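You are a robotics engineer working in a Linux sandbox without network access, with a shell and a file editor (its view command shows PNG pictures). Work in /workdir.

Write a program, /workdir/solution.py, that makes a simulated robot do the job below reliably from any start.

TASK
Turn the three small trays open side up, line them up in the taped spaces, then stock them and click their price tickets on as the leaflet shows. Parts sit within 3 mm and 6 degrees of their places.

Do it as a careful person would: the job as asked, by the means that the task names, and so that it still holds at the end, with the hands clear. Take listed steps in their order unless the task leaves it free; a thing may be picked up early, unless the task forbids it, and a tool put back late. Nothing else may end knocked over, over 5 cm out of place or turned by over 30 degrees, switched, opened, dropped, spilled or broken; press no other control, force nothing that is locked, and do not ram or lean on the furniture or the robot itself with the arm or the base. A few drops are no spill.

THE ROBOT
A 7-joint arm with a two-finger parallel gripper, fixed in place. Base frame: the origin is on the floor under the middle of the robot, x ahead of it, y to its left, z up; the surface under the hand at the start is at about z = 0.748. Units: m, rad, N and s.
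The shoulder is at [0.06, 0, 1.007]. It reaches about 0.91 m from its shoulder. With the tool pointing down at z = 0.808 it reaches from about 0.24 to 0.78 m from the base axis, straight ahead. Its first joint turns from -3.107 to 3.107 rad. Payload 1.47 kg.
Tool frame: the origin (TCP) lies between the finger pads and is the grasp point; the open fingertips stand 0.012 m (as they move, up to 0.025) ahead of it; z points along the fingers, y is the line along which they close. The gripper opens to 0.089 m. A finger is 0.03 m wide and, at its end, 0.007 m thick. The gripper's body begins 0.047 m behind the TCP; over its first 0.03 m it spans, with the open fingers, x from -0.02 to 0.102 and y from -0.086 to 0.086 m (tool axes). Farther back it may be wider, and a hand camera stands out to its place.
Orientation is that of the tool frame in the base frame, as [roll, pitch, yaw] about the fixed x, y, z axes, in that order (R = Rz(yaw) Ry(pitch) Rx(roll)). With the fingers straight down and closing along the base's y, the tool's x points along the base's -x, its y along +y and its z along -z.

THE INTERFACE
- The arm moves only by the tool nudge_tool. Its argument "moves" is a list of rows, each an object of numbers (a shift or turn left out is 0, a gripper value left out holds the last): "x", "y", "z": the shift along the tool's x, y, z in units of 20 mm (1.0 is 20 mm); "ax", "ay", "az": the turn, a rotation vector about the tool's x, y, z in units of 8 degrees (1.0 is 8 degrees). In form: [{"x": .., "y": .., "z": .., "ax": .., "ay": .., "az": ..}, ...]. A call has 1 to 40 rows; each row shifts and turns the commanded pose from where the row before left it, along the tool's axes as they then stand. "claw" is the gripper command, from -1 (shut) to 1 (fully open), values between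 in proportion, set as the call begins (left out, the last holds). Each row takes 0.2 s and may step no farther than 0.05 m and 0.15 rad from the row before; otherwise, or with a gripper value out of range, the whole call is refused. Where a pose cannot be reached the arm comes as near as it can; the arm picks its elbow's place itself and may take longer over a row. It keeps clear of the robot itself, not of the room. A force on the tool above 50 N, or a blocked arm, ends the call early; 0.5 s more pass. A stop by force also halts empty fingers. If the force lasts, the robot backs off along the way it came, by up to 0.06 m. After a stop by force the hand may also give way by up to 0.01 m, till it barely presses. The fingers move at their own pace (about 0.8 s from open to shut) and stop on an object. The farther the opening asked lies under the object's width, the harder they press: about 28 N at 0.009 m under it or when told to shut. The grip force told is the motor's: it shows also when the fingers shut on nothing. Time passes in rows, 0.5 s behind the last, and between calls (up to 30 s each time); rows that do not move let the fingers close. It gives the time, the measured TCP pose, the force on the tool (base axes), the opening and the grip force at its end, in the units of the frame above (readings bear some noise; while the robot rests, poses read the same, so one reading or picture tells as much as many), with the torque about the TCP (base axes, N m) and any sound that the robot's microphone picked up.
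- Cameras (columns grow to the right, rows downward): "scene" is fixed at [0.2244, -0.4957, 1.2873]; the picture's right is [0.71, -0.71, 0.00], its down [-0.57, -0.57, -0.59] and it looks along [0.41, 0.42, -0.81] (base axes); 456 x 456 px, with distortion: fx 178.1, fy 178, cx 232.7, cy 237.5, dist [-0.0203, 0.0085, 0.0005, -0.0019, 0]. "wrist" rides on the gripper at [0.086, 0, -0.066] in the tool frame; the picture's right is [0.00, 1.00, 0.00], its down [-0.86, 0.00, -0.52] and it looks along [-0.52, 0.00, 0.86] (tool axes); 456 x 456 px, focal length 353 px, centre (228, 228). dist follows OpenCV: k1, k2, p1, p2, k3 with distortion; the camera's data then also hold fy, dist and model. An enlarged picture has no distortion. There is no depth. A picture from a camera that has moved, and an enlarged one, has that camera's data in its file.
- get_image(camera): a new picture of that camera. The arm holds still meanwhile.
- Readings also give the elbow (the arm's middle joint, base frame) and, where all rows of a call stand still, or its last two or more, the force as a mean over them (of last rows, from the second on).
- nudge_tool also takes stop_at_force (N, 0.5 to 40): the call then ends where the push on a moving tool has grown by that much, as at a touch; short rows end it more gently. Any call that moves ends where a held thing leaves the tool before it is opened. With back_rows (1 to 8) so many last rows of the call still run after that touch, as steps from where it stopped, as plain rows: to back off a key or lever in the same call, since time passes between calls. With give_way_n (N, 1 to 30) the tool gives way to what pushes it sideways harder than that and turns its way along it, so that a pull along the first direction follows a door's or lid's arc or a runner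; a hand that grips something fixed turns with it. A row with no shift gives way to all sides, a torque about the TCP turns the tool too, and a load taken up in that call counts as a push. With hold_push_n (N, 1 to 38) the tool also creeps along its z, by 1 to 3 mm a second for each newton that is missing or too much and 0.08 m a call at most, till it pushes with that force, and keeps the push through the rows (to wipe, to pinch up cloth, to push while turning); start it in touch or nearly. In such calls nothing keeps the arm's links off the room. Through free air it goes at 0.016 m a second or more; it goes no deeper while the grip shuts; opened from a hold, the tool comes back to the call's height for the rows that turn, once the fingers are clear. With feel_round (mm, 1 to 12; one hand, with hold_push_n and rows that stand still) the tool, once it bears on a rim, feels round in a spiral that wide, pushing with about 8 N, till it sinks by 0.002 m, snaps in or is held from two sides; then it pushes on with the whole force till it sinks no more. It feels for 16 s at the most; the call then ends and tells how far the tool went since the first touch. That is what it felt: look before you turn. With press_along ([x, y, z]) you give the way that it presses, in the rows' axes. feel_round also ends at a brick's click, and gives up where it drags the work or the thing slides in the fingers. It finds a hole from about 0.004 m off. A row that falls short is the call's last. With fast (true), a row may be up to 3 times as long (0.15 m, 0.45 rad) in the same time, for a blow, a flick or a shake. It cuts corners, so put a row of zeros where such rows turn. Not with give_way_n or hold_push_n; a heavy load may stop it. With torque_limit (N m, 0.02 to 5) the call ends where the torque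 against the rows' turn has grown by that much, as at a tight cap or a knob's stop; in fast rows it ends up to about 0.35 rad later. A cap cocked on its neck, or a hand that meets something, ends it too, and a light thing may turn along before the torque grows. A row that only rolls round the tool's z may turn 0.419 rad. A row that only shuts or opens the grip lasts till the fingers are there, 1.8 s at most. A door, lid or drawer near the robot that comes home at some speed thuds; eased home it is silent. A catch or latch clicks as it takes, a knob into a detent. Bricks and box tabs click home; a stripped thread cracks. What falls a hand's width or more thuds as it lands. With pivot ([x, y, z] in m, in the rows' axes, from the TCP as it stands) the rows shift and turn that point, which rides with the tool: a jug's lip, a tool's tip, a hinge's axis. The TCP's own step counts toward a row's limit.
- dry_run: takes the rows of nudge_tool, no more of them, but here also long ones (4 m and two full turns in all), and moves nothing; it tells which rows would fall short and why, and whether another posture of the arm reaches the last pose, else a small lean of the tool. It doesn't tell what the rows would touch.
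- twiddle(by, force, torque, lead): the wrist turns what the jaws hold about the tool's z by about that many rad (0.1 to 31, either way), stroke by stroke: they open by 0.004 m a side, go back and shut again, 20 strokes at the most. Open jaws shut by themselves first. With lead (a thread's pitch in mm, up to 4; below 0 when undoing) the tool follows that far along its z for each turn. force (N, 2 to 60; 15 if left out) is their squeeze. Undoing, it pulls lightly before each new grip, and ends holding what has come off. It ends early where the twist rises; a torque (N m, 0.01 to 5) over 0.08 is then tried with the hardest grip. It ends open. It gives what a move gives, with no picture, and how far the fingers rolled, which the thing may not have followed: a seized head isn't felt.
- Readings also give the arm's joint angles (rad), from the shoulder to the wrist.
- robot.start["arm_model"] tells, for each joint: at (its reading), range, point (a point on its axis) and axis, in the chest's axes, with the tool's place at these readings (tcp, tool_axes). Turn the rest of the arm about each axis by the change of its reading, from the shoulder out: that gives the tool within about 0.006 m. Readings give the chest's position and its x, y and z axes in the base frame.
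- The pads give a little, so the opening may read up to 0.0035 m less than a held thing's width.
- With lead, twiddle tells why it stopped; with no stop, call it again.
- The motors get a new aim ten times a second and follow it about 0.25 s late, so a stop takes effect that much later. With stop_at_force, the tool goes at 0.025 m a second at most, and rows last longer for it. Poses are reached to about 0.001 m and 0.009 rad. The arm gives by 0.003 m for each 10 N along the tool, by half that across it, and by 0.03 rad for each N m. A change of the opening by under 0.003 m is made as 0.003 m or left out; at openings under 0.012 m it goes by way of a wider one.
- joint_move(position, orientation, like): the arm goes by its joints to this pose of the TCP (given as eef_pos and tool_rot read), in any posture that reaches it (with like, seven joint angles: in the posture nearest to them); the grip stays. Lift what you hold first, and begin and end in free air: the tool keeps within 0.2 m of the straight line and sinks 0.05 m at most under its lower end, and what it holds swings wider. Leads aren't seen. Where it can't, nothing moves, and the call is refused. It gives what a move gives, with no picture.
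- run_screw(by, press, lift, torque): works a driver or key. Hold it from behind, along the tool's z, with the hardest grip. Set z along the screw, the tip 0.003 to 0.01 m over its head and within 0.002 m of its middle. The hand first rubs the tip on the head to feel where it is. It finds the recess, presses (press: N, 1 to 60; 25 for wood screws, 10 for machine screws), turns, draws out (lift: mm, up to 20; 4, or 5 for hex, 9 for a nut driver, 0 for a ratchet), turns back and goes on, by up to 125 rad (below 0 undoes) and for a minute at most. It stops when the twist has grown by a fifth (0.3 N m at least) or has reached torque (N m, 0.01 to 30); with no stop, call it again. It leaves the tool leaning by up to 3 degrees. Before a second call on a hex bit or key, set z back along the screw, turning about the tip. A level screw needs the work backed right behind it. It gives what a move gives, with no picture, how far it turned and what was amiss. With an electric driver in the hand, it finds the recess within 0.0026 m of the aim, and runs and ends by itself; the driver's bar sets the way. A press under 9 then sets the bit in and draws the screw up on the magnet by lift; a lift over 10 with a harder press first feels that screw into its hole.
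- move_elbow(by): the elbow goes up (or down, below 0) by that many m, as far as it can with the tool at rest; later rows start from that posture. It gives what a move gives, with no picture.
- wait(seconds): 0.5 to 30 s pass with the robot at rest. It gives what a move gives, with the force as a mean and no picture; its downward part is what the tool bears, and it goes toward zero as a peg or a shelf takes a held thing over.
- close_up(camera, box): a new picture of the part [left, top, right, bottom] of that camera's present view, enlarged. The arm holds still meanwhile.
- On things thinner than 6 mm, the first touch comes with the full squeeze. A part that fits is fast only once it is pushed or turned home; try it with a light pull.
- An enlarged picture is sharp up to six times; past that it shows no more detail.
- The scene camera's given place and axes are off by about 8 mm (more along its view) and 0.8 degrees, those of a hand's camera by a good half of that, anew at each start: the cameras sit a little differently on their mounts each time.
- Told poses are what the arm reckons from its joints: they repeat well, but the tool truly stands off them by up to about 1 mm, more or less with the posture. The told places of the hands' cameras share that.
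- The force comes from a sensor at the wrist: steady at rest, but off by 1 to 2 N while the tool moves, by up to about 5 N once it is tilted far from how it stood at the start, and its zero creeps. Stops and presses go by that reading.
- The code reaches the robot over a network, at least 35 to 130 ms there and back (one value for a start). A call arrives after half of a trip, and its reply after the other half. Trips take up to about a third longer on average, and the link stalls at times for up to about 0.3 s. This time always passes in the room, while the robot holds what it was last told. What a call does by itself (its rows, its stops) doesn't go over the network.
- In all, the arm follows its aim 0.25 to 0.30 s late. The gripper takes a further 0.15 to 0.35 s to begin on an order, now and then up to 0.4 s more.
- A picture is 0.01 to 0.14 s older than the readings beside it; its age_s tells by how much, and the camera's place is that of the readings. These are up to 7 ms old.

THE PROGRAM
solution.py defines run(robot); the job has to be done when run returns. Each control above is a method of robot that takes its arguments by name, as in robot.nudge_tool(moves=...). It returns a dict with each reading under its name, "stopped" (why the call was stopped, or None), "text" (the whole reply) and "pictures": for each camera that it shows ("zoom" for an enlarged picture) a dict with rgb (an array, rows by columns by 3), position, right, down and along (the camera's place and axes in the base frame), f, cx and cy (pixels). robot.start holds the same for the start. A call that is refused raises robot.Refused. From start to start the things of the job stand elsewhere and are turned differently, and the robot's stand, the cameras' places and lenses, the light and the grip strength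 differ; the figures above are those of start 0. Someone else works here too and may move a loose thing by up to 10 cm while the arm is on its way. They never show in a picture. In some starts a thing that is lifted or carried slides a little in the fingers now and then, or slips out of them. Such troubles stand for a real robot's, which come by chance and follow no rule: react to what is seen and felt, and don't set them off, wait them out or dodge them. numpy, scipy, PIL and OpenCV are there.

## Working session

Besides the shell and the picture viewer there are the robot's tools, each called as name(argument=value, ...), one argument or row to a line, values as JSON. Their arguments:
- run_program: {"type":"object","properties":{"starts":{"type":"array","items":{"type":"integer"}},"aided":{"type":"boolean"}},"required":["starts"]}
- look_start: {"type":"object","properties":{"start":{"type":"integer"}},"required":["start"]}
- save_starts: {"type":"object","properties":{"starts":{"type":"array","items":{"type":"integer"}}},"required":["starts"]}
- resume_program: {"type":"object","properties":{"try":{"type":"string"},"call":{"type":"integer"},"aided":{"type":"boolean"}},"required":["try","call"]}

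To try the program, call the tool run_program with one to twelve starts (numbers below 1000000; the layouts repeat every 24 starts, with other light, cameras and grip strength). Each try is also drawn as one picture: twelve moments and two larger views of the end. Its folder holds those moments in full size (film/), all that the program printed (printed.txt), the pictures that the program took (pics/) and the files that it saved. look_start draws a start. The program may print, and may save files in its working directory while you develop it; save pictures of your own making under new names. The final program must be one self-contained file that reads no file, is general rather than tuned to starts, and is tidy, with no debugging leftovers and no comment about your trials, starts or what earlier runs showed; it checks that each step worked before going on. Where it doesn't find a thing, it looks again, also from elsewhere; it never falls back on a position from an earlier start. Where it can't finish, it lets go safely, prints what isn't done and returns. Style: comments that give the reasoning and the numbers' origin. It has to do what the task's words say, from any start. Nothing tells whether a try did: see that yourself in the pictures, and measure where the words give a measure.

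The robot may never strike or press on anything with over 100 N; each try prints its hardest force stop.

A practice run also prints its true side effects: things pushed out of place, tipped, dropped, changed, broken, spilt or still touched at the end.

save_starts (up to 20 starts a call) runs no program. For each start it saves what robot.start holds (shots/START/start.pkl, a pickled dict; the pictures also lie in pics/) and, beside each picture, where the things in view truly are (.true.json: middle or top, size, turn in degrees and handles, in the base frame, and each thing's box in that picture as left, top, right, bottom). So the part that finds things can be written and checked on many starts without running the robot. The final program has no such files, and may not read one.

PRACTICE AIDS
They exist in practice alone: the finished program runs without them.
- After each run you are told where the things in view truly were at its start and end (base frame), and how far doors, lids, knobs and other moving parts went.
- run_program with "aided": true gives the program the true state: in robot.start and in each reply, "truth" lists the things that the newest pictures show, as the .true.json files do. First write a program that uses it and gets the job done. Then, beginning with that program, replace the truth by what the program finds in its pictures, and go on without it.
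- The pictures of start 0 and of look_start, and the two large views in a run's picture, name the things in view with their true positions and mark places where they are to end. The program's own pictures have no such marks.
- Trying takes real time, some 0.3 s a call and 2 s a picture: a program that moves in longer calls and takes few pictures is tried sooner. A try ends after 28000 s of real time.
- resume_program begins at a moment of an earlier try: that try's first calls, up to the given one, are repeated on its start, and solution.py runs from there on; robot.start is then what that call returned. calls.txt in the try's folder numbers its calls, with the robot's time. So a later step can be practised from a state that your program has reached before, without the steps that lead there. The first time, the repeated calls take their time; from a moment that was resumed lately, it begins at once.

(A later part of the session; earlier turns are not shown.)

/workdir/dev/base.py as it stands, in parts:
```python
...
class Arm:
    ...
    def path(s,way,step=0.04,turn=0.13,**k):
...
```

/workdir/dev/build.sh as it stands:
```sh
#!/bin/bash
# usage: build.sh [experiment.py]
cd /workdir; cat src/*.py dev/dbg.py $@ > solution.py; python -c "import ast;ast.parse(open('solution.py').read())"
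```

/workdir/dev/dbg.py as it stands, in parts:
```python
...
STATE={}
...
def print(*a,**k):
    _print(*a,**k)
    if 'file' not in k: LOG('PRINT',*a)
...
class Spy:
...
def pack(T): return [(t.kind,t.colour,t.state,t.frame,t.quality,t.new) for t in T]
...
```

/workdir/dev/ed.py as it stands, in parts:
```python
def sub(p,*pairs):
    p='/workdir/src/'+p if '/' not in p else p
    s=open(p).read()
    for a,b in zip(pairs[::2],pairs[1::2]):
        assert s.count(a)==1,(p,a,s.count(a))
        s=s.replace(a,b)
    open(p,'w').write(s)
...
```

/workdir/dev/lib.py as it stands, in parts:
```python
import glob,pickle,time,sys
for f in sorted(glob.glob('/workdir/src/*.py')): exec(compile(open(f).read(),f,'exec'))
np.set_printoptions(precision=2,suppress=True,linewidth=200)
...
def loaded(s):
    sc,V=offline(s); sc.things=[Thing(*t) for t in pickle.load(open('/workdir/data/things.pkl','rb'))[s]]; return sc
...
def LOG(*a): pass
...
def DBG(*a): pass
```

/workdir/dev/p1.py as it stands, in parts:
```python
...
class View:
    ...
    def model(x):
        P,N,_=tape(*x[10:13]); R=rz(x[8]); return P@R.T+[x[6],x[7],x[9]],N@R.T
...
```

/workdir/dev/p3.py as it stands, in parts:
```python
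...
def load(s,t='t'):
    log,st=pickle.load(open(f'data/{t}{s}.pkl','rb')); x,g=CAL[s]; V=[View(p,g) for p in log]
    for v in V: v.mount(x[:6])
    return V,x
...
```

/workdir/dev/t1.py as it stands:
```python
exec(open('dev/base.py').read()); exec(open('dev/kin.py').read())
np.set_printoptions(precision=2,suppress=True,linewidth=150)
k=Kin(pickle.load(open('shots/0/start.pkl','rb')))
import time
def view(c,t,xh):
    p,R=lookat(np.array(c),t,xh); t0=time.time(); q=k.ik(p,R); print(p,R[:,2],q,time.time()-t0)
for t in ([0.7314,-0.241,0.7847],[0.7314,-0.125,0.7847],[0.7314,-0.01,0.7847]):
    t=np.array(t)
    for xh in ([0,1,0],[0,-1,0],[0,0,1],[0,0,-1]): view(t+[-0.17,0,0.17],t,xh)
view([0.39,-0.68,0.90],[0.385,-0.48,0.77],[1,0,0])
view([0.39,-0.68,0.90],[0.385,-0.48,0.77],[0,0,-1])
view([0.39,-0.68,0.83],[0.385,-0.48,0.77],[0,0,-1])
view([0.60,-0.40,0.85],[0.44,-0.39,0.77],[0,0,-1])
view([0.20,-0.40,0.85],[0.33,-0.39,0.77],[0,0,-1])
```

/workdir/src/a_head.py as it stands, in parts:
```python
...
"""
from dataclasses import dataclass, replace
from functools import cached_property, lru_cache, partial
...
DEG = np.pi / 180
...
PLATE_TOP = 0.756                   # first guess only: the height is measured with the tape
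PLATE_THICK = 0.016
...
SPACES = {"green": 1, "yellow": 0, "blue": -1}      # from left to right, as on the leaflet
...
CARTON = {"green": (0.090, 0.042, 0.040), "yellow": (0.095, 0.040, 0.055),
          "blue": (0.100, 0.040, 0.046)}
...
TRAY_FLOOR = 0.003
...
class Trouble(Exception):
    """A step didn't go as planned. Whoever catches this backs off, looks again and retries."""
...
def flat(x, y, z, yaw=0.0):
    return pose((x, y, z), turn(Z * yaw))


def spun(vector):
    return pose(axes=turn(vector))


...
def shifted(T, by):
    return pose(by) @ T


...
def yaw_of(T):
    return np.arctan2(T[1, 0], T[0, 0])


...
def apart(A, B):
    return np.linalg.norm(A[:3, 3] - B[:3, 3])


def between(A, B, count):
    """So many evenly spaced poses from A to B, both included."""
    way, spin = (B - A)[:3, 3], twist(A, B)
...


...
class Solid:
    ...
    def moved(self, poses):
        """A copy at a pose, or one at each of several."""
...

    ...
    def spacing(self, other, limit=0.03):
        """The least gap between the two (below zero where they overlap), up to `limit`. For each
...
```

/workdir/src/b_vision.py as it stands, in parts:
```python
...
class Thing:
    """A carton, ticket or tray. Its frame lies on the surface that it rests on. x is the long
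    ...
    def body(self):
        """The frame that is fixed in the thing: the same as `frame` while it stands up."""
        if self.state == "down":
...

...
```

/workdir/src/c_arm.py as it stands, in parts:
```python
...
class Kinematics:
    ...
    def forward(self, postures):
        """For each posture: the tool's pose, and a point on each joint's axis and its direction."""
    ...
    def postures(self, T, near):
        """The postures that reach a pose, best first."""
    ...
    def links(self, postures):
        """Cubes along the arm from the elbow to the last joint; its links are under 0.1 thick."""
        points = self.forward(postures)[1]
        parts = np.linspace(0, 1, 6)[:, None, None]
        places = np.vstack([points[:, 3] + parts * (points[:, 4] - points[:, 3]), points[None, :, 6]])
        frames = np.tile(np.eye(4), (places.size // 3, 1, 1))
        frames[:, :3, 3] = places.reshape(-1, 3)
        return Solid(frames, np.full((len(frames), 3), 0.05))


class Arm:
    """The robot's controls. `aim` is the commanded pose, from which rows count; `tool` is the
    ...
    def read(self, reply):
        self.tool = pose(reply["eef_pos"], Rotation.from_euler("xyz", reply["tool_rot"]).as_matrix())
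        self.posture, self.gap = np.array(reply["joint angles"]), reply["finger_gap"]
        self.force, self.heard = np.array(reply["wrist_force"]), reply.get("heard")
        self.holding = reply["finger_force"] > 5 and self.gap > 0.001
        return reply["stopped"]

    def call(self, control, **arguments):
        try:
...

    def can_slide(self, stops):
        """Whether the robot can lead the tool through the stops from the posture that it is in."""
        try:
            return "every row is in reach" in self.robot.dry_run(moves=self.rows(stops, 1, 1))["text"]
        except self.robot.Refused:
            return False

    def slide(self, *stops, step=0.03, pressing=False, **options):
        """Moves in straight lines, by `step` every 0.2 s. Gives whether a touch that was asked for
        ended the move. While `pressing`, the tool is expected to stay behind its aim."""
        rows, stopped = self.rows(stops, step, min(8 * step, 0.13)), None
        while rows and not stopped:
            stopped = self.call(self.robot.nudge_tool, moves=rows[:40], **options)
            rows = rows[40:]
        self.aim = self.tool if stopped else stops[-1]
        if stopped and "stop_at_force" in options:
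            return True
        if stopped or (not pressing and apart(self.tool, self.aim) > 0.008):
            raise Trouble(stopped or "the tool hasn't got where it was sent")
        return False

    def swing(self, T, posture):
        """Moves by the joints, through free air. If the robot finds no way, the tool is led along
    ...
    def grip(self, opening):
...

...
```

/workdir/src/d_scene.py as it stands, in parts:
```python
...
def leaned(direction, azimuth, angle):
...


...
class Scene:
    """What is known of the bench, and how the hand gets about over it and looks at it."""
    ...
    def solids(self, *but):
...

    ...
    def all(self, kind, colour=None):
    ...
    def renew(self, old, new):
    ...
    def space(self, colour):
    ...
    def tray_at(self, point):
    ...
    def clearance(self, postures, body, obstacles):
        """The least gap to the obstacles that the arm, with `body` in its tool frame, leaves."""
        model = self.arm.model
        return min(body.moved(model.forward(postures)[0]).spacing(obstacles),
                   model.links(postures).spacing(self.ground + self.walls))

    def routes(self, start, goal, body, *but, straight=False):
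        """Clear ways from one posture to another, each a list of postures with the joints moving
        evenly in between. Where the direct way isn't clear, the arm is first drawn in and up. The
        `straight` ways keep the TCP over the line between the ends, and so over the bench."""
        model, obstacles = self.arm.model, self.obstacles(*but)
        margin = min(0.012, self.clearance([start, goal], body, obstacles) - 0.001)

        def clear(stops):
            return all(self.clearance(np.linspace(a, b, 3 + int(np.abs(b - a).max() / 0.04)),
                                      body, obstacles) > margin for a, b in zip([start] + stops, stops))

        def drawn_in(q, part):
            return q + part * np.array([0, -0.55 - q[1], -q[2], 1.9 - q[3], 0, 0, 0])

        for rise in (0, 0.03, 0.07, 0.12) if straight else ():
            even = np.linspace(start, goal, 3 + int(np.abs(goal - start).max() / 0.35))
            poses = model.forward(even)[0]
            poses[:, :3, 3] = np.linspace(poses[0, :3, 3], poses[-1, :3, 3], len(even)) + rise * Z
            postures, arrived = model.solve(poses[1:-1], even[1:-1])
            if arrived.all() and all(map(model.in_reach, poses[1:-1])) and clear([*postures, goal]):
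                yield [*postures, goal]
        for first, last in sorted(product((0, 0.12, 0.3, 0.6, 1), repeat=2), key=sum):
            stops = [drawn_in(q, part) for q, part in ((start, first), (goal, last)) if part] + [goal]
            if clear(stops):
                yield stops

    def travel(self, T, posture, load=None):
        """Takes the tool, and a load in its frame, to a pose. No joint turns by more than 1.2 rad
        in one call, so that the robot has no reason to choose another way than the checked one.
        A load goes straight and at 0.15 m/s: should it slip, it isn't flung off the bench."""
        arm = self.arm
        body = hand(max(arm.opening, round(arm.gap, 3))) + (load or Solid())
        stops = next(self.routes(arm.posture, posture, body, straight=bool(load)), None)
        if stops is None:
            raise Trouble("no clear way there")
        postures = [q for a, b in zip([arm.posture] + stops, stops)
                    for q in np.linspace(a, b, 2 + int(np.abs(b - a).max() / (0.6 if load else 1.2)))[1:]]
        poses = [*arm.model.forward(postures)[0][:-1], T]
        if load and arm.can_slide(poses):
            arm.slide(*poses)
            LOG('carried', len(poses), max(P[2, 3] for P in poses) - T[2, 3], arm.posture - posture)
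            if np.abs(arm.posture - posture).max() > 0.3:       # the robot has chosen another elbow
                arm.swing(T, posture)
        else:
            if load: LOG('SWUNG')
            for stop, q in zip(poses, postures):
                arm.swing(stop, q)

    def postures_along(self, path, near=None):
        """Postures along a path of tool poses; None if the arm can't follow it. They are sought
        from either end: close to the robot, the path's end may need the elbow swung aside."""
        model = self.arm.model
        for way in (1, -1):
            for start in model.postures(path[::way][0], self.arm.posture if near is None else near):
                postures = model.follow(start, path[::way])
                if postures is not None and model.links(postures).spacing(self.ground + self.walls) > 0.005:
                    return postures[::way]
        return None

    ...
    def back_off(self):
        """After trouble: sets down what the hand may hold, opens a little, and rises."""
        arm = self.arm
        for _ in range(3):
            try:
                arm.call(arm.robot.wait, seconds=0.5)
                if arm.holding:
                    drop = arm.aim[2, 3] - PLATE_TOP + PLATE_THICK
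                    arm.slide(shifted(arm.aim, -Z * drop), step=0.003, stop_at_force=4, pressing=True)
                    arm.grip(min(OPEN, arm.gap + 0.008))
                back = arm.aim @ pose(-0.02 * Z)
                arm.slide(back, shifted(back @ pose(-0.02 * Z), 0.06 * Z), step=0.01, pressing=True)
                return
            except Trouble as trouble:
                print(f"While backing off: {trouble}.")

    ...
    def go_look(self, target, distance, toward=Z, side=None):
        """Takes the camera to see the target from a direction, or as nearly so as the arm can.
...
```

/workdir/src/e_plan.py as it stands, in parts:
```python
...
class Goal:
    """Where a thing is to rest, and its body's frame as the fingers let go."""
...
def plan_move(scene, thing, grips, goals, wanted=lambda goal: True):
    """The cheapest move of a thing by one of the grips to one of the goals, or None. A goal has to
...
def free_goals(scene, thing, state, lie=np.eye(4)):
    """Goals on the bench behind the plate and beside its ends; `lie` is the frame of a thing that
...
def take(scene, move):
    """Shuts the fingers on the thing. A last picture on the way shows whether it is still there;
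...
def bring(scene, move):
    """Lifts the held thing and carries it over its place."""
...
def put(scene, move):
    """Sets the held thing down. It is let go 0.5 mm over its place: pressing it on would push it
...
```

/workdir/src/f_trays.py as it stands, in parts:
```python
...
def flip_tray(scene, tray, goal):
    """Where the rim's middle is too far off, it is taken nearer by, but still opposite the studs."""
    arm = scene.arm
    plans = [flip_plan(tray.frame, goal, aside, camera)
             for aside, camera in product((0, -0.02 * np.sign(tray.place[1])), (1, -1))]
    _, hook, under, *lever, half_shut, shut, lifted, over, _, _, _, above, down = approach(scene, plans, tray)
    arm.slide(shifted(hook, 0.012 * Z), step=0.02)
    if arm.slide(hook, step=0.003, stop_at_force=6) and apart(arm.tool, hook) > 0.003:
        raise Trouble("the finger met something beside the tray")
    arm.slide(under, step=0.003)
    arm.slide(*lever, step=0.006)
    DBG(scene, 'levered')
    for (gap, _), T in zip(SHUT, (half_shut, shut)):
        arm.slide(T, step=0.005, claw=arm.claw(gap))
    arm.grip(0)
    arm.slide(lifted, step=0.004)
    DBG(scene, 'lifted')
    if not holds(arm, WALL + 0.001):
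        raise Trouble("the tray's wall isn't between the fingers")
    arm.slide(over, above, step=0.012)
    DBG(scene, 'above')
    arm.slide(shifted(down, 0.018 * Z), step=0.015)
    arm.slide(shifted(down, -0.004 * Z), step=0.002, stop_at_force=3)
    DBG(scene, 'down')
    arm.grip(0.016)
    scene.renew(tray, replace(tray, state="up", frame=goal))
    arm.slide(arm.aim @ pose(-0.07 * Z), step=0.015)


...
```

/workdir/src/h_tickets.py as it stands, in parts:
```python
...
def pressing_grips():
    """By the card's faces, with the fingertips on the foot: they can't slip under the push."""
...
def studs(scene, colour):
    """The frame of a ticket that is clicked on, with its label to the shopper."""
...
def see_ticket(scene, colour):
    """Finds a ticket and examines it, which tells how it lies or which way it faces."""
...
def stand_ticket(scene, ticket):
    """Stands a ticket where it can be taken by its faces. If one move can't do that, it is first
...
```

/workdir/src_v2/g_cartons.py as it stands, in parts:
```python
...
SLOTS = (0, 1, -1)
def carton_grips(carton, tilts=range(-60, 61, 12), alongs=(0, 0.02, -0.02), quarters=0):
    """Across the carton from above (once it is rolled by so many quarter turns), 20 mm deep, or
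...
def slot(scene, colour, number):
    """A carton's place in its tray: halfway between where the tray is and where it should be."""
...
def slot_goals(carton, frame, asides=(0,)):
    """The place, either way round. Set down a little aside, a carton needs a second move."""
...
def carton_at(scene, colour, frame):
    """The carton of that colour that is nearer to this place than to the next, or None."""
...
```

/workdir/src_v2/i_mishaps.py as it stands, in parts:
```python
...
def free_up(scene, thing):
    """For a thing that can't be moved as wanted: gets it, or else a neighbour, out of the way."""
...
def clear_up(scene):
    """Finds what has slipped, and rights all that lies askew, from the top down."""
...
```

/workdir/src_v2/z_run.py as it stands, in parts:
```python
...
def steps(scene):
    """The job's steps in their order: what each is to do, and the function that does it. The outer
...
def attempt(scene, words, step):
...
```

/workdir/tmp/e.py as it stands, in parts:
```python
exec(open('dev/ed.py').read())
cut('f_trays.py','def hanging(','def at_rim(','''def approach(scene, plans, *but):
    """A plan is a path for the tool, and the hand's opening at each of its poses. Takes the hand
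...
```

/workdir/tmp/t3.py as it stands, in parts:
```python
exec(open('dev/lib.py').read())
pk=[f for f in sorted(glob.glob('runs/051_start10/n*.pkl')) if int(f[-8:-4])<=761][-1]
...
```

```bash
cd /workdir && cp -r src src_v3 && python - <<'E'
exec(open('dev/ed.py').read())
sub('c_arm.py',
'''        """Cubes along the arm from the elbow to the last joint; its links are under 0.1 thick."""
        points = self.forward(postures)[1]
        parts = np.linspace(0, 1, 6)[:, None, None]
        places = np.vstack([points[:, 3] + parts * (points[:, 4] - points[:, 3]), points[None, :, 6]])
''',
'''        """Cubes along the arm from the elbow to the last joint. Its links are under 0.1 thick,
        and 0.14 along the sixth joint's axis."""
        _, points, axes = self.forward(postures)
        forearm = points[:, 3] + np.linspace(0, 0.85, 5)[:, None, None] * (points[:, 5] - points[:, 3])
        wrist = [points[:, 5] + side * axes[:, 5] for side in (0.02, -0.02)]
        places = np.array([*forearm, *wrist, points[:, 6]])
''',
'''        return reply["stopped"]

    def call''','''        self.short = "out of reach" in reply["text"]
        return reply["stopped"]

    def call''',
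'''    def can_slide(self, stops):
        """Whether the robot can lead the tool through the stops from the posture that it is in."""
        try:
            return "every row is in reach" in self.robot.dry_run(moves=self.rows(stops, 1, 1))["text"]
        except self.robot.Refused:
            return False

''','',
'''        rows, stopped = self.rows(stops, step, min(8 * step, 0.13)), None
        while rows and not stopped:
            stopped = self.call(self.robot.nudge_tool, moves=rows[:40], **options)
            rows = rows[40:]
        self.aim = self.tool if stopped else stops[-1]
        if stopped and "stop_at_force" in options:
            return True
        if stopped or (not pressing and apart(self.tool, self.aim) > 0.008):
            raise Trouble(stopped or "the tool hasn't got where it was sent")
        return False
''','''        rows = self.rows(stops, step, min(8 * step, 0.13))
        for first in range(0, len(rows), 40):
            stopped = self.call(self.robot.nudge_tool, moves=rows[first:first + 40], **options)
            if stopped or self.short:
                break
        self.aim = self.tool if stopped or self.short else stops[-1]
        if stopped and "stop_at_force" in options:
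            return True
        if stopped or apart(self.tool, stops[-1]) > (0.004 if self.short else np.inf if pressing else 0.008):
            raise Trouble(stopped or "the tool hasn't got where it was sent")
        return False
''')
sub('d_scene.py',
'''        model = self.arm.model
        return min(body.moved(model.forward(postures)[0]).spacing(obstacles),
                   model.links(postures).spacing(self.ground + self.walls))
''','''        model = self.arm.model
        return min(body.moved(model.forward(postures)[0]).spacing(obstacles),
                   model.links(postures).spacing(self.ground + self.walls + self.solids()))
''',
'''        evenly in between. Where the direct way isn't clear, the arm is first drawn in and up. The
        `straight` ways''','''        evenly in between. Where the direct way isn't clear, the arm is first drawn in and up, and
        at last also swung away from the wall. The `straight` ways''',
'''        def drawn_in(q, part):
            return q + part * np.array([0, -0.55 - q[1], -q[2], 1.9 - q[3], 0, 0, 0])
''','''        def drawn_in(q, part, swing):
            return q + part * np.array([-swing * q[0], -0.55 - q[1], -q[2], 1.9 - q[3], 0, 0, 0])
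''',
'''        for first, last in sorted(product((0, 0.12, 0.3, 0.6, 1), repeat=2), key=sum):
            stops = [drawn_in(q, part) for q, part in ((start, first), (goal, last)) if part] + [goal]
''','''        for swing, (first, last) in product((0, 0.7), sorted(product((0, 0.12, 0.3, 0.6, 1), repeat=2), key=sum)):
            stops = [drawn_in(q, part, swing) for q, part in ((start, first), (goal, last)) if part] + [goal]
''',
'''        A load goes straight and at 0.15 m/s: should it slip, it isn't flung off the bench."""''',
'''        A load goes straight, and in steps of 60 mm, which are slow: should it slip, it isn't flung
        off the bench."""''',
'''        postures = [q for a, b in zip([arm.posture] + stops, stops)
                    for q in np.linspace(a, b, 2 + int(np.abs(b - a).max() / (0.6 if load else 1.2)))[1:]]
        poses = [*arm.model.forward(postures)[0][:-1], T]
        if load and arm.can_slide(poses):
            arm.slide(*poses)
            LOG('carried', len(poses), max(P[2, 3] for P in poses) - T[2, 3], arm.posture - posture)
            if np.abs(arm.posture - posture).max() > 0.3:       # the robot has chosen another elbow
                arm.swing(T, posture)
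        else:
            if load: LOG('SWUNG')
            for stop, q in zip(poses, postures):
                arm.swing(stop, q)
''','''        postures = []
        for a, b in zip([arm.posture] + stops, stops):
            length = apart(*arm.model.forward([a, b])[0]) if load else 0
            postures += list(np.linspace(a, b, 2 + int(max(np.abs(b - a).max() / 1.2, length / 0.06)))[1:])
        for stop, q in zip([*arm.model.forward(postures)[0][:-1], T], postures):
            arm.swing(stop, q)
''',
'''        model = self.arm.model
        for way in (1, -1):''','''        model, obstacles = self.arm.model, self.ground + self.walls + self.solids()
        for way in (1, -1):''',
'''model.links(postures).spacing(self.ground + self.walls) > 0.005:''','''model.links(postures).spacing(obstacles) > 0.005:''',
'''                if arm.holding:
                    drop = arm.aim[2, 3] - PLATE_TOP + PLATE_THICK
                    arm.slide(shifted(arm.aim, -Z * drop), step=0.003, stop_at_force=4, pressing=True)
''','''                if arm.holding:
                    height = arm.aim[2, 3] - PLATE_TOP + PLATE_THICK
                    low, bench = (shifted(arm.aim, -Z * max(0, height - left)) for left in (0.2, 0))
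                    arm.slide(low, pressing=True)
                    arm.slide(bench, step=0.003, stop_at_force=4, pressing=True)
''')
sub('f_trays.py',
'''    arm.slide(lifted, step=0.004)
    DBG(scene, 'lifted')
''','''    # The tray is jammed till it has been lifted. As it snaps flat between the pads, the robot may
    # take it for lost and stop; the opening tells whether it is.
    with suppress(Trouble):
        arm.slide(lifted, step=0.004)
    arm.slide(lifted, step=0.004)
    DBG(scene, 'lifted')
''')
sub('a_head.py','from dataclasses import','from contextlib import suppress\nfrom dataclasses import')
E
cat > tmp/t4.py <<'E'
# offline: chains of moves for cartons and tickets, with the trays in place
import sys
exec(open('dev/lib.py').read().replace('/workdir/src/','/workdir/'+sys.argv[1]+'/'))
def carry(scene,move,finish=None):
    scene.renew(move.thing,move.goal.thing); scene.arm.posture=move.put.postures[0]; scene.arm.tool=move.put.path[0]
    OUT.append(f'{move.thing.state[0]}>{move.goal.thing.state[0]}{move.cost:.1f}')
def press_and_slide(*a): OUT.append('drag')
Scene.travel=lambda s,T,q,load=None: None
Scene.look=lambda *a: None
Arm.grip=lambda *a: None
for s in range(int(sys.argv[2]),20,int(sys.argv[3])):
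    t0=time.time(); sc=loaded(s); sc.things=sc.loose()+[Thing('tray',c,'up',sc.space(c),1) for c in SPACES]; line=[]
    sc.arm.posture=np.array([0,0,0,1.8,0,1.3,0.])
    for c in SPACES:
        OUT=[]
        for k in SLOTS:
            for _ in range(4):
                fr=slot(sc,c,k)
                if carton_at(sc,c,fr): break
                loose=[t for t in sc.all('carton',c) if not sc.tray_at(t.place)]
                ms=[m for t in loose for m in [plan_move(sc,t,carton_grips(t),slot_goals(t,fr,(0,.004,-.004)))] if m]
                ms=ms or [m for t in loose for m in [plan_move(sc,t,carton_grips(t),free_goals(sc,t,'up'))] if m]
                try: carry(sc,min(ms,key=lambda m:m.cost)) if ms else free_up(sc,loose[0])
                except Trouble as e: OUT.append('FAIL'); break
        line.append(f'{len(OUT)}' if len(OUT)==3 and 'FAIL' not in OUT else str(OUT))
    for c in SPACES:
        OUT=[]
        for _ in range(6):
            t=sc.all('ticket',c)[0]; seat=studs(sc,c)
            m=t.state=='up' and plan_move(sc,t,pressing_grips(),[Goal(0,replace(t,frame=seat),seat)])
            if m: carry(sc,m); break
            try: stand_ticket(sc,t)
            except Trouble as e: OUT.append('FAIL'); break
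        line.append(' '.join(OUT))
    print(s,' | '.join(line),round(time.time()-t0),flush=True)
E
(OMP_NUM_THREADS=1 python tmp/t4.py src 0 2 > tmp/o1.txt 2>&1 &  OMP_NUM_THREADS=1 python tmp/t4.py src 1 2 > tmp/o2.txt 2>&1; wait); sort -n tmp/o1.txt tmp/o2.txt
```

```text
      ~~~~~~~~~~~~~~~~~~^^^
    t=sc.all('ticket',c)[0]; seat=studs(sc,c)
  File "/workdir/tmp/t4.py", line 29, in <module>
0 3 | 3 | 3 | l>u3.0 u>u2.8 | l>l2.3 l>u2.0 u>u2.9 | l>l3.8 l>u6.3 u>u2.6 10
IndexError: list index out of range
Traceback (most recent call last):
1 3 | 3 | 3 | l>l0.8 l>u4.7 u>u2.4 | l>l2.4 l>u2.9 u>u3.4 | l>u3.2 u>u2.4 9
2 ['u>u0.1', 'u>u4.8', 'drag', 'drag', 'u>u6.1'] | 3 | ['u>u0.3', 'u>u2.5', 'drag', 'u>u2.6'] | l>l0.8 l>u2.2 u>u2.5 | l>l1.4 l>u3.1 u>u3.3 | l>u2.7 u>u2.4 9
3 3 | 3 | 3 | l>l8.0 l>u3.2 u>u2.4 | l>l4.4 l>u2.2 u>u2.6 | l>l1.1 l>u3.7 u>u2.3 16
4 3 | 3 | ['u>u0.4', 'u>u3.7', 'drag', 'u>u3.1'] | l>u3.8 u>u2.3 | l>l0.6 l>u2.0 u>u3.0 | l>u2.9 u>u2.8 9
5 3 | 3 | 3 | l>l0.8 l>u3.2 u>u3.1 | l>l3.4 l>u6.6 u>u2.9 | l>l1.8 l>u3.2 u>u2.3 9
6 3 | 3 | 3 | l>l7.5 l>u4.3 u>u2.5 | l>l7.4 l>u3.1 u>u3.3 | l>l0.7 l>u4.5 u>u2.4 27
7 3 | 3 | 3 | l>l2.8 l>u3.4 u>u2.6 | l>u2.8 u>u2.5 | l>u3.2 u>u2.3 9
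8 3 | 3 | 3 | l>u2.8 u>u2.3 | l>l1.0 l>u2.2 u>u3.0 | u>u2.8 9
9 3 | 3 | 3 | l>u6.3 u>u2.9 | l>l6.7 l>u1.9 u>u2.9 | l>u3.2 u>u2.3 19
10 3 | 3 | 3 | l>u3.1 u>u2.6 | l>l7.2 l>u3.3 u>u3.2 | l>u6.2 u>u2.3 18
12 3 | 3 | 3 | l>u3.7 u>u2.3 | l>l2.3 l>u6.5 u>u2.9 | l>u2.8 u>u2.3 7
14 3 | ['u>u0.2', 'u>u2.5', 'drag', 'l>l1.0', 'drag', 'u>u3.9'] | 3 | l>l2.4 l>u7.9 u>u3.0 | l>u3.3 u>u3.0 | l>u3.7 u>u2.3 8
16 3 | 3 | ['u>u1.0', 'u>u3.8', 'drag', 'u>u6.1'] | l>l1.0 l>u3.5 u>u2.2 | l>l0.3 l>u6.8 u>u2.5 | l>l0.6 l>u1.9 u>u3.2 8
18 3 | 3 | ['u>u0.3', 'u>u3.0', 'drag', 'u>u3.6'] | l>u4.4 u>u2.3 | l>l2.3 l>u6.3 u>u2.6 | drag l>u5.0 u>u2.3 7
```

```bash
cd /workdir && (OMP_NUM_THREADS=1 python tmp/t4.py src 13 2 > tmp/o1.txt 2>&1 &  OMP_NUM_THREADS=1 python tmp/t1.py > tmp/o2.txt 2>&1; wait); cat tmp/o1.txt; tail -22 tmp/o2.txt | cut -c1-150; python -c "
import json
d=json.load(open('shots/0/pics/000_scene.true.json'))
L=d if isinstance(d,list) else d.get('things',d)
print([x for x in L if 'ticket' in str(x)][:2])"
```

```text
Traceback (most recent call last):
  File "/workdir/tmp/t4.py", line 29, in <module>
    t=sc.all('ticket',c)[0]; seat=studs(sc,c)
      ~~~~~~~~~~~~~~~~~~^^^
IndexError: list index out of range
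ok
0 ['ok', 'ok', 'ok', 'ok', 'ok', 'ok', 'ok', 'ok', 'ok', 'ok']
1 ['ok', 'ok', 'ok', 'ok', 'ok', 'ok', 'ok', 'ok', 'ok', 'ok']
2 ['ok', 'ok', 'ok', 'ok', 'ok', 'ok', 'ok', 'ok', 'ok', 'ok']
3 ['ok', 'ok', 'ok', 'ok', 'ok', 'ok', 'ok', 'ok', 'ok', 'ok']
4 ['ok', 'ok', 'ok', 'ok', 'ok', 'ok', 'ok', 'ok', 'ok', 'ok']
5 ['ok', 'ok', 'ok', 'ok', 'ok', 'ok', 'ok', 'ok', 'ok', 'ok']
6 ['ok', 'ok', 'ok', 'ok', 'ok', 'ok', 'ok', 'ok', 'ok', 'ok']
7 ['ok', 'ok', 'ok', 'ok', 'ok', 'ok', 'ok', 'ok', 'ok', 'ok']
8 ['ok', 'ok', 'ok', 'ok', 'ok', 'ok', 'ok', 'ok', 'ok', 'ok']
9 ['ok', 'ok', 'ok', 'ok', 'ok', 'ok', 'ok', 'ok', 'ok', 'ok']
10 ['ok', 'ok', 'ok', 'ok', 'ok', 'ok', 'ok', 'ok', 'ok', 'ok']
11 ['ok', 'ok', 'ok', 'ok', 'ok', 'ok', 'ok', 'ok', 'ok', 'ok']
12 ['ok', 'ok', 'ok', 'ok', 'ok', 'ok', 'ok', 'ok', 'ok', 'ok']
13 ['ok', 'ok', 'ok', 'ok', 'ok', 'ok', 'ok', 'ok', 'ok', 'ok']
14 ['ok', 'ok', 'ok', 'ok', 'ok', 'ok', 'ok', 'ok', 'ok', 'ok']
15 ['ok', 'ok', 'ok', 'ok', 'ok', 'ok', 'ok', 'ok', 'ok', 'ok']
16 ['ok', 'ok', 'ok', 'ok', 'ok', 'ok', 'ok', 'ok', 'ok', 'ok']
17 ['ok', 'ok', 'ok', 'ok', 'ok', 'ok', 'ok', 'ok', 'ok', 'ok']
18 ['ok', 'ok', 'ok', 'ok', 'ok', 'ok', 'ok', 'ok', 'ok', 'ok']
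19 ['ok', 'ok', 'ok', 'ok', 'ok', 'ok', 'ok', 'ok', 'ok', 'ok']Traceback (most recent call last):
  File "<string>", line 3, in <module>
    d=json.load(open('shots/0/pics/000_scene.true.json'))
                ~~~~^^^^^^^^^^^^^^^^^^^^^^^^^^^^^^^^^^^^
FileNotFoundError: [Errno 2] No such file or directory: 'shots/0/pics/000_scene.true.json'
```

```bash
cd /workdir && ls shots/0 shots/0/pics; f=$(find shots/0 -name "*true*" | head -1); python -c "
import json,sys
d=json.load(open('$f'))
L=d if isinstance(d,list) else d.get('things',d)
print([x for x in L if 'ticket' in str(x)][:2])"; sed -i "s/        for _ in range(6):/        for _ in range(6*bool(sc.all('ticket',c))):/" tmp/t4.py;  OMP_NUM_THREADS=1 python tmp/t4.py src 11 2
```

```text
shots/0:
pics
start.pkl

shots/0/pics:
000_scene.json
000_scene.png
000_wrist.json
000_wrist.png
11 3 | 3 | 3 |  | l>l9.1 l>u3.9 u>u2.7 | l>l1.7 l>u3.1 u>u2.3 16
13 3 | 3 | 3 | l>u3.0 u>u2.4 |  | l>l4.9 l>u1.8 u>u2.4 18
15 3 | ['u>u0.2', 'u>u2.4', 'drag', 'u>u2.6'] | 3 | l>l8.3 l>u3.2 u>u2.7 | l>u3.8 u>u3.2 | l>u2.3 u>u2.2 21
17 3 | 3 | 3 | l>u2.2 u>u2.4 | l>u4.3 u>u2.7 | l>l2.9 l>u6.3 u>u2.6 9
19 3 | 3 | 3 | l>l3.5 l>u6.0 u>u2.6 | l>l3.8 l>u6.1 u>u2.8 | l>l9.1 l>u3.3 u>u2.3 12Traceback (most recent call last):
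  File "<string>", line 3, in <module>
    d=json.load(open(''))
                ~~~~^^^^
FileNotFoundError: [Errno 2] No such file or directory: ''
```

```bash
cd /workdir && cat > dev/x26.py <<'E'
def run(robot):
    robot=Spy(robot); sc=Scene(Arm(robot))
    sc.go_look(np.array([0.62,-0.4,0.75]),0.45)
    r=robot.get_image(camera='wrist'); print([t for t in r['truth'] if 'ticket' in str(t)][:2])
E
dev/build.sh dev/x26.py
```

```text
(no output)
```

run_program(
  starts=[10],
  aided=true,
)

```text
start 10: the program ran to its end; ended at 6 s after 4 calls; force stops 0; side effects: none; picture: runs/053_start10/film.png
truly, at the start (base frame, m): 
truly, at the end (base frame, m): 
[]
```

```bash
cd /workdir && ls runs/053_start10 runs/053_start10/pics; cat runs/053_start10/trace.txt; grep -l "truth" dev/*.py; ls runs/*/pics/*true* 2>/dev/null | head -3; ls start0/pics; python - <<'E'
import pickle
d=pickle.load(open('shots/0/start.pkl','rb')); print(d.keys())
E
```

```text
runs/053_start10:
calls.txt
film
film.png
log.txt
pics
printed.txt
solution.py
trace.txt

runs/053_start10/pics:
000_scene.json
000_scene.png
000_wrist.json
000_wrist.png
005_wrist.json
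005_wrist.png
1 t1.8 joint [ 487.7 -153.7 1167.8] F[-0.2  0.4  0.6] gap 88.8 0.1 q[-1.3 -0.4  0.7  1.9  0.4  1.3  1.6] 0 
2 t3.6 joint [ 527.3 -277.3 1174.1] F[-0.2  0.4  0.4] gap 88.8 0.0 q[-1.1 -0.1  0.5  1.8  0.3  1.1  0.7] 0 
3 t5.4 joint [ 586.  -380.4 1098.5] F[0.3 0.1 0.5] gap 88.8 0.1 q[-0.8  0.2  0.1  1.6  0.1  0.8 -0.1] 0 
dev/x26.py
000_scene.json
000_scene.png
000_wrist.json
000_wrist.png
dict_keys(['stopped', 'text', 'time_s', 'eef_pos', 'tool_rot', 'wrist_force', 'moment', 'finger_gap', 'finger_force', 'joint angles', 'elbow', 'chest position', 'chest axes', 'pictures', 'arm_model'])
```

View /workdir/runs/053_start10/film.png

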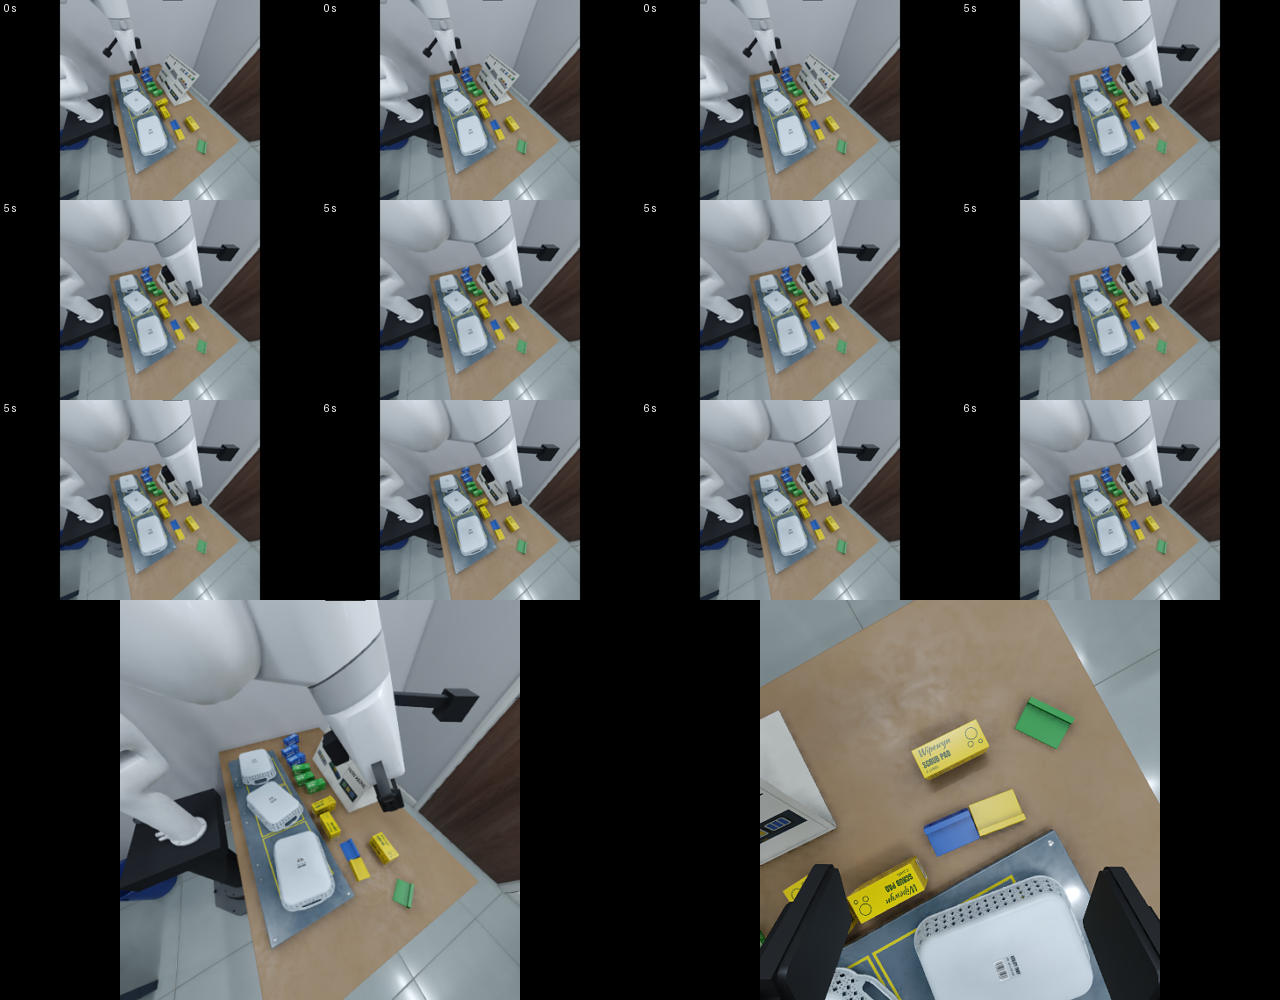

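```bash
cd /workdir && cat > dev/x27.py <<'E'
# data: tickets let fall on cartons of their own colour
def shots(scene,place,angles):
    out=[]; yaw=yaw_of(scene.plate)
    for tilt,az in [(0,0)]+[(t,a) for t in angles for a in (0,90,180,270)]:
        try: scene.go_look(place,0.28,leaned(Z,yaw+az*DEG,tilt*DEG))
        except Trouble: continue
        r=scene.arm.robot.get_image(camera='wrist'); p=dict(r['pictures']['wrist'])
        p={k:p[k] for k in ('position','right','down','along','f','cx','cy','rgb')}
        p['rgb']=cv2.imencode('.png',p['rgb'])[1]; p['tool']=scene.arm.tool; p['tag']=(tilt,az); p['truth']=r.get('truth'); out.append(p)
    return out
def save(scene,name,**k):
    pickle.dump(dict(things=pack(scene.things),plate=scene.plate,leaflet=scene.leaflet,gain=scene.gain,mount=scene.mount,tool=scene.arm.tool,q=scene.arm.posture,**k),open(name,'wb'))
def sample_drop(scene,colour,rng,k):
    a=scene.arm
    for _ in range(6):
        clear_up(scene); t=see_ticket(scene,colour)
        if t.state=='askew': continue
        goals=[]
        for _ in range(12):
            tilt=rng.choice([0,0,0,25,45,-45])*DEG
            f=scene.space(colour)@flat(rng.uniform(-.06,.06),rng.uniform(-.09,.09),rng.uniform(0.072,0.09),rng.uniform(0,2*np.pi))@spun(Y*tilt)
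            goals.append(Goal(len(goals)*2.0,replace(t,state='askew',frame=f),f))
        m=t.state=='up' and plan_move(scene,t,pressing_grips(),goals)
        if not m: stand_ticket(scene,t); continue
        take(scene,m); bring(scene,m); a.slide(m.put.path[-1],step=0.015); a.grip(0.03); a.slide(m.put.path[0]); scene.taken=None
        V=shots(scene,scene.space(colour)[:3,3]+0.04*Z,(30,48))
        save(scene,f'k{colour}{k}.pkl',views=V,colour=colour,drop=m.goal.body); LOG('SAMPLE',colour,k)
        L=[x for p in V for x in p['truth'] or [] if 'ticket' in str(x)]
        key=lambda x,w: next(v for kk,v in x.items() if w in kk)
        x=min(L,key=lambda x:np.linalg.norm(np.array(key(x,'middle'))-m.goal.body[:3,3])); LOG('TRUTH',x)
        mid=np.array(key(x,'middle')); yaw=key(x,'turn')*DEG-np.pi/2; top=scene.plate[2,3]+TRAY_FLOOR+CARTON[colour][2]
        if abs(mid[2]-top-0.0245)<0.002: body=flat(*mid[:2],top,yaw)
        else: return False
        if k==1: return False
        t=scene.renew(None,Thing('ticket',colour,'askew',body,1)); m=plan_move(scene,t,pressing_grips(),[g for g in free_goals(scene,replace(t,state='up'),'up')])
        old=cover; globals()['cover']=lambda *a:(0,0)
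        try: carry(scene,m)
        finally: globals()['cover']=old
        return True
def run(robot):
    scene=Scene(Arm(Spy(robot))); left=steps(scene); rng=np.random.default_rng(int(robot.start['pictures']['wrist']['rgb'].sum())%100000)
    while not left[0][0].startswith('click'):
        if not attempt(scene,*left.pop(0)): return
    for colour in SPACES:
        save(scene,f'k{colour}n.pkl',views=shots(scene,scene.space(colour)[:3,3]+0.04*Z,(30,48)),colour=colour)
    for colour in SPACES:
        for k in (0,1):
            again=False
            for _ in range(3):
                try: again=sample_drop(scene,colour,rng,k); break
                except Trouble as e: LOG('TROUBLE',e); scene.back_off()
                except Exception as e: LOG('ERROR',traceback.format_exc()); break
            if not again or STATE['t']>2200: break
        if STATE['t']>2200: break
E
dev/build.sh dev/x27.py
```

```text
(no output)
```

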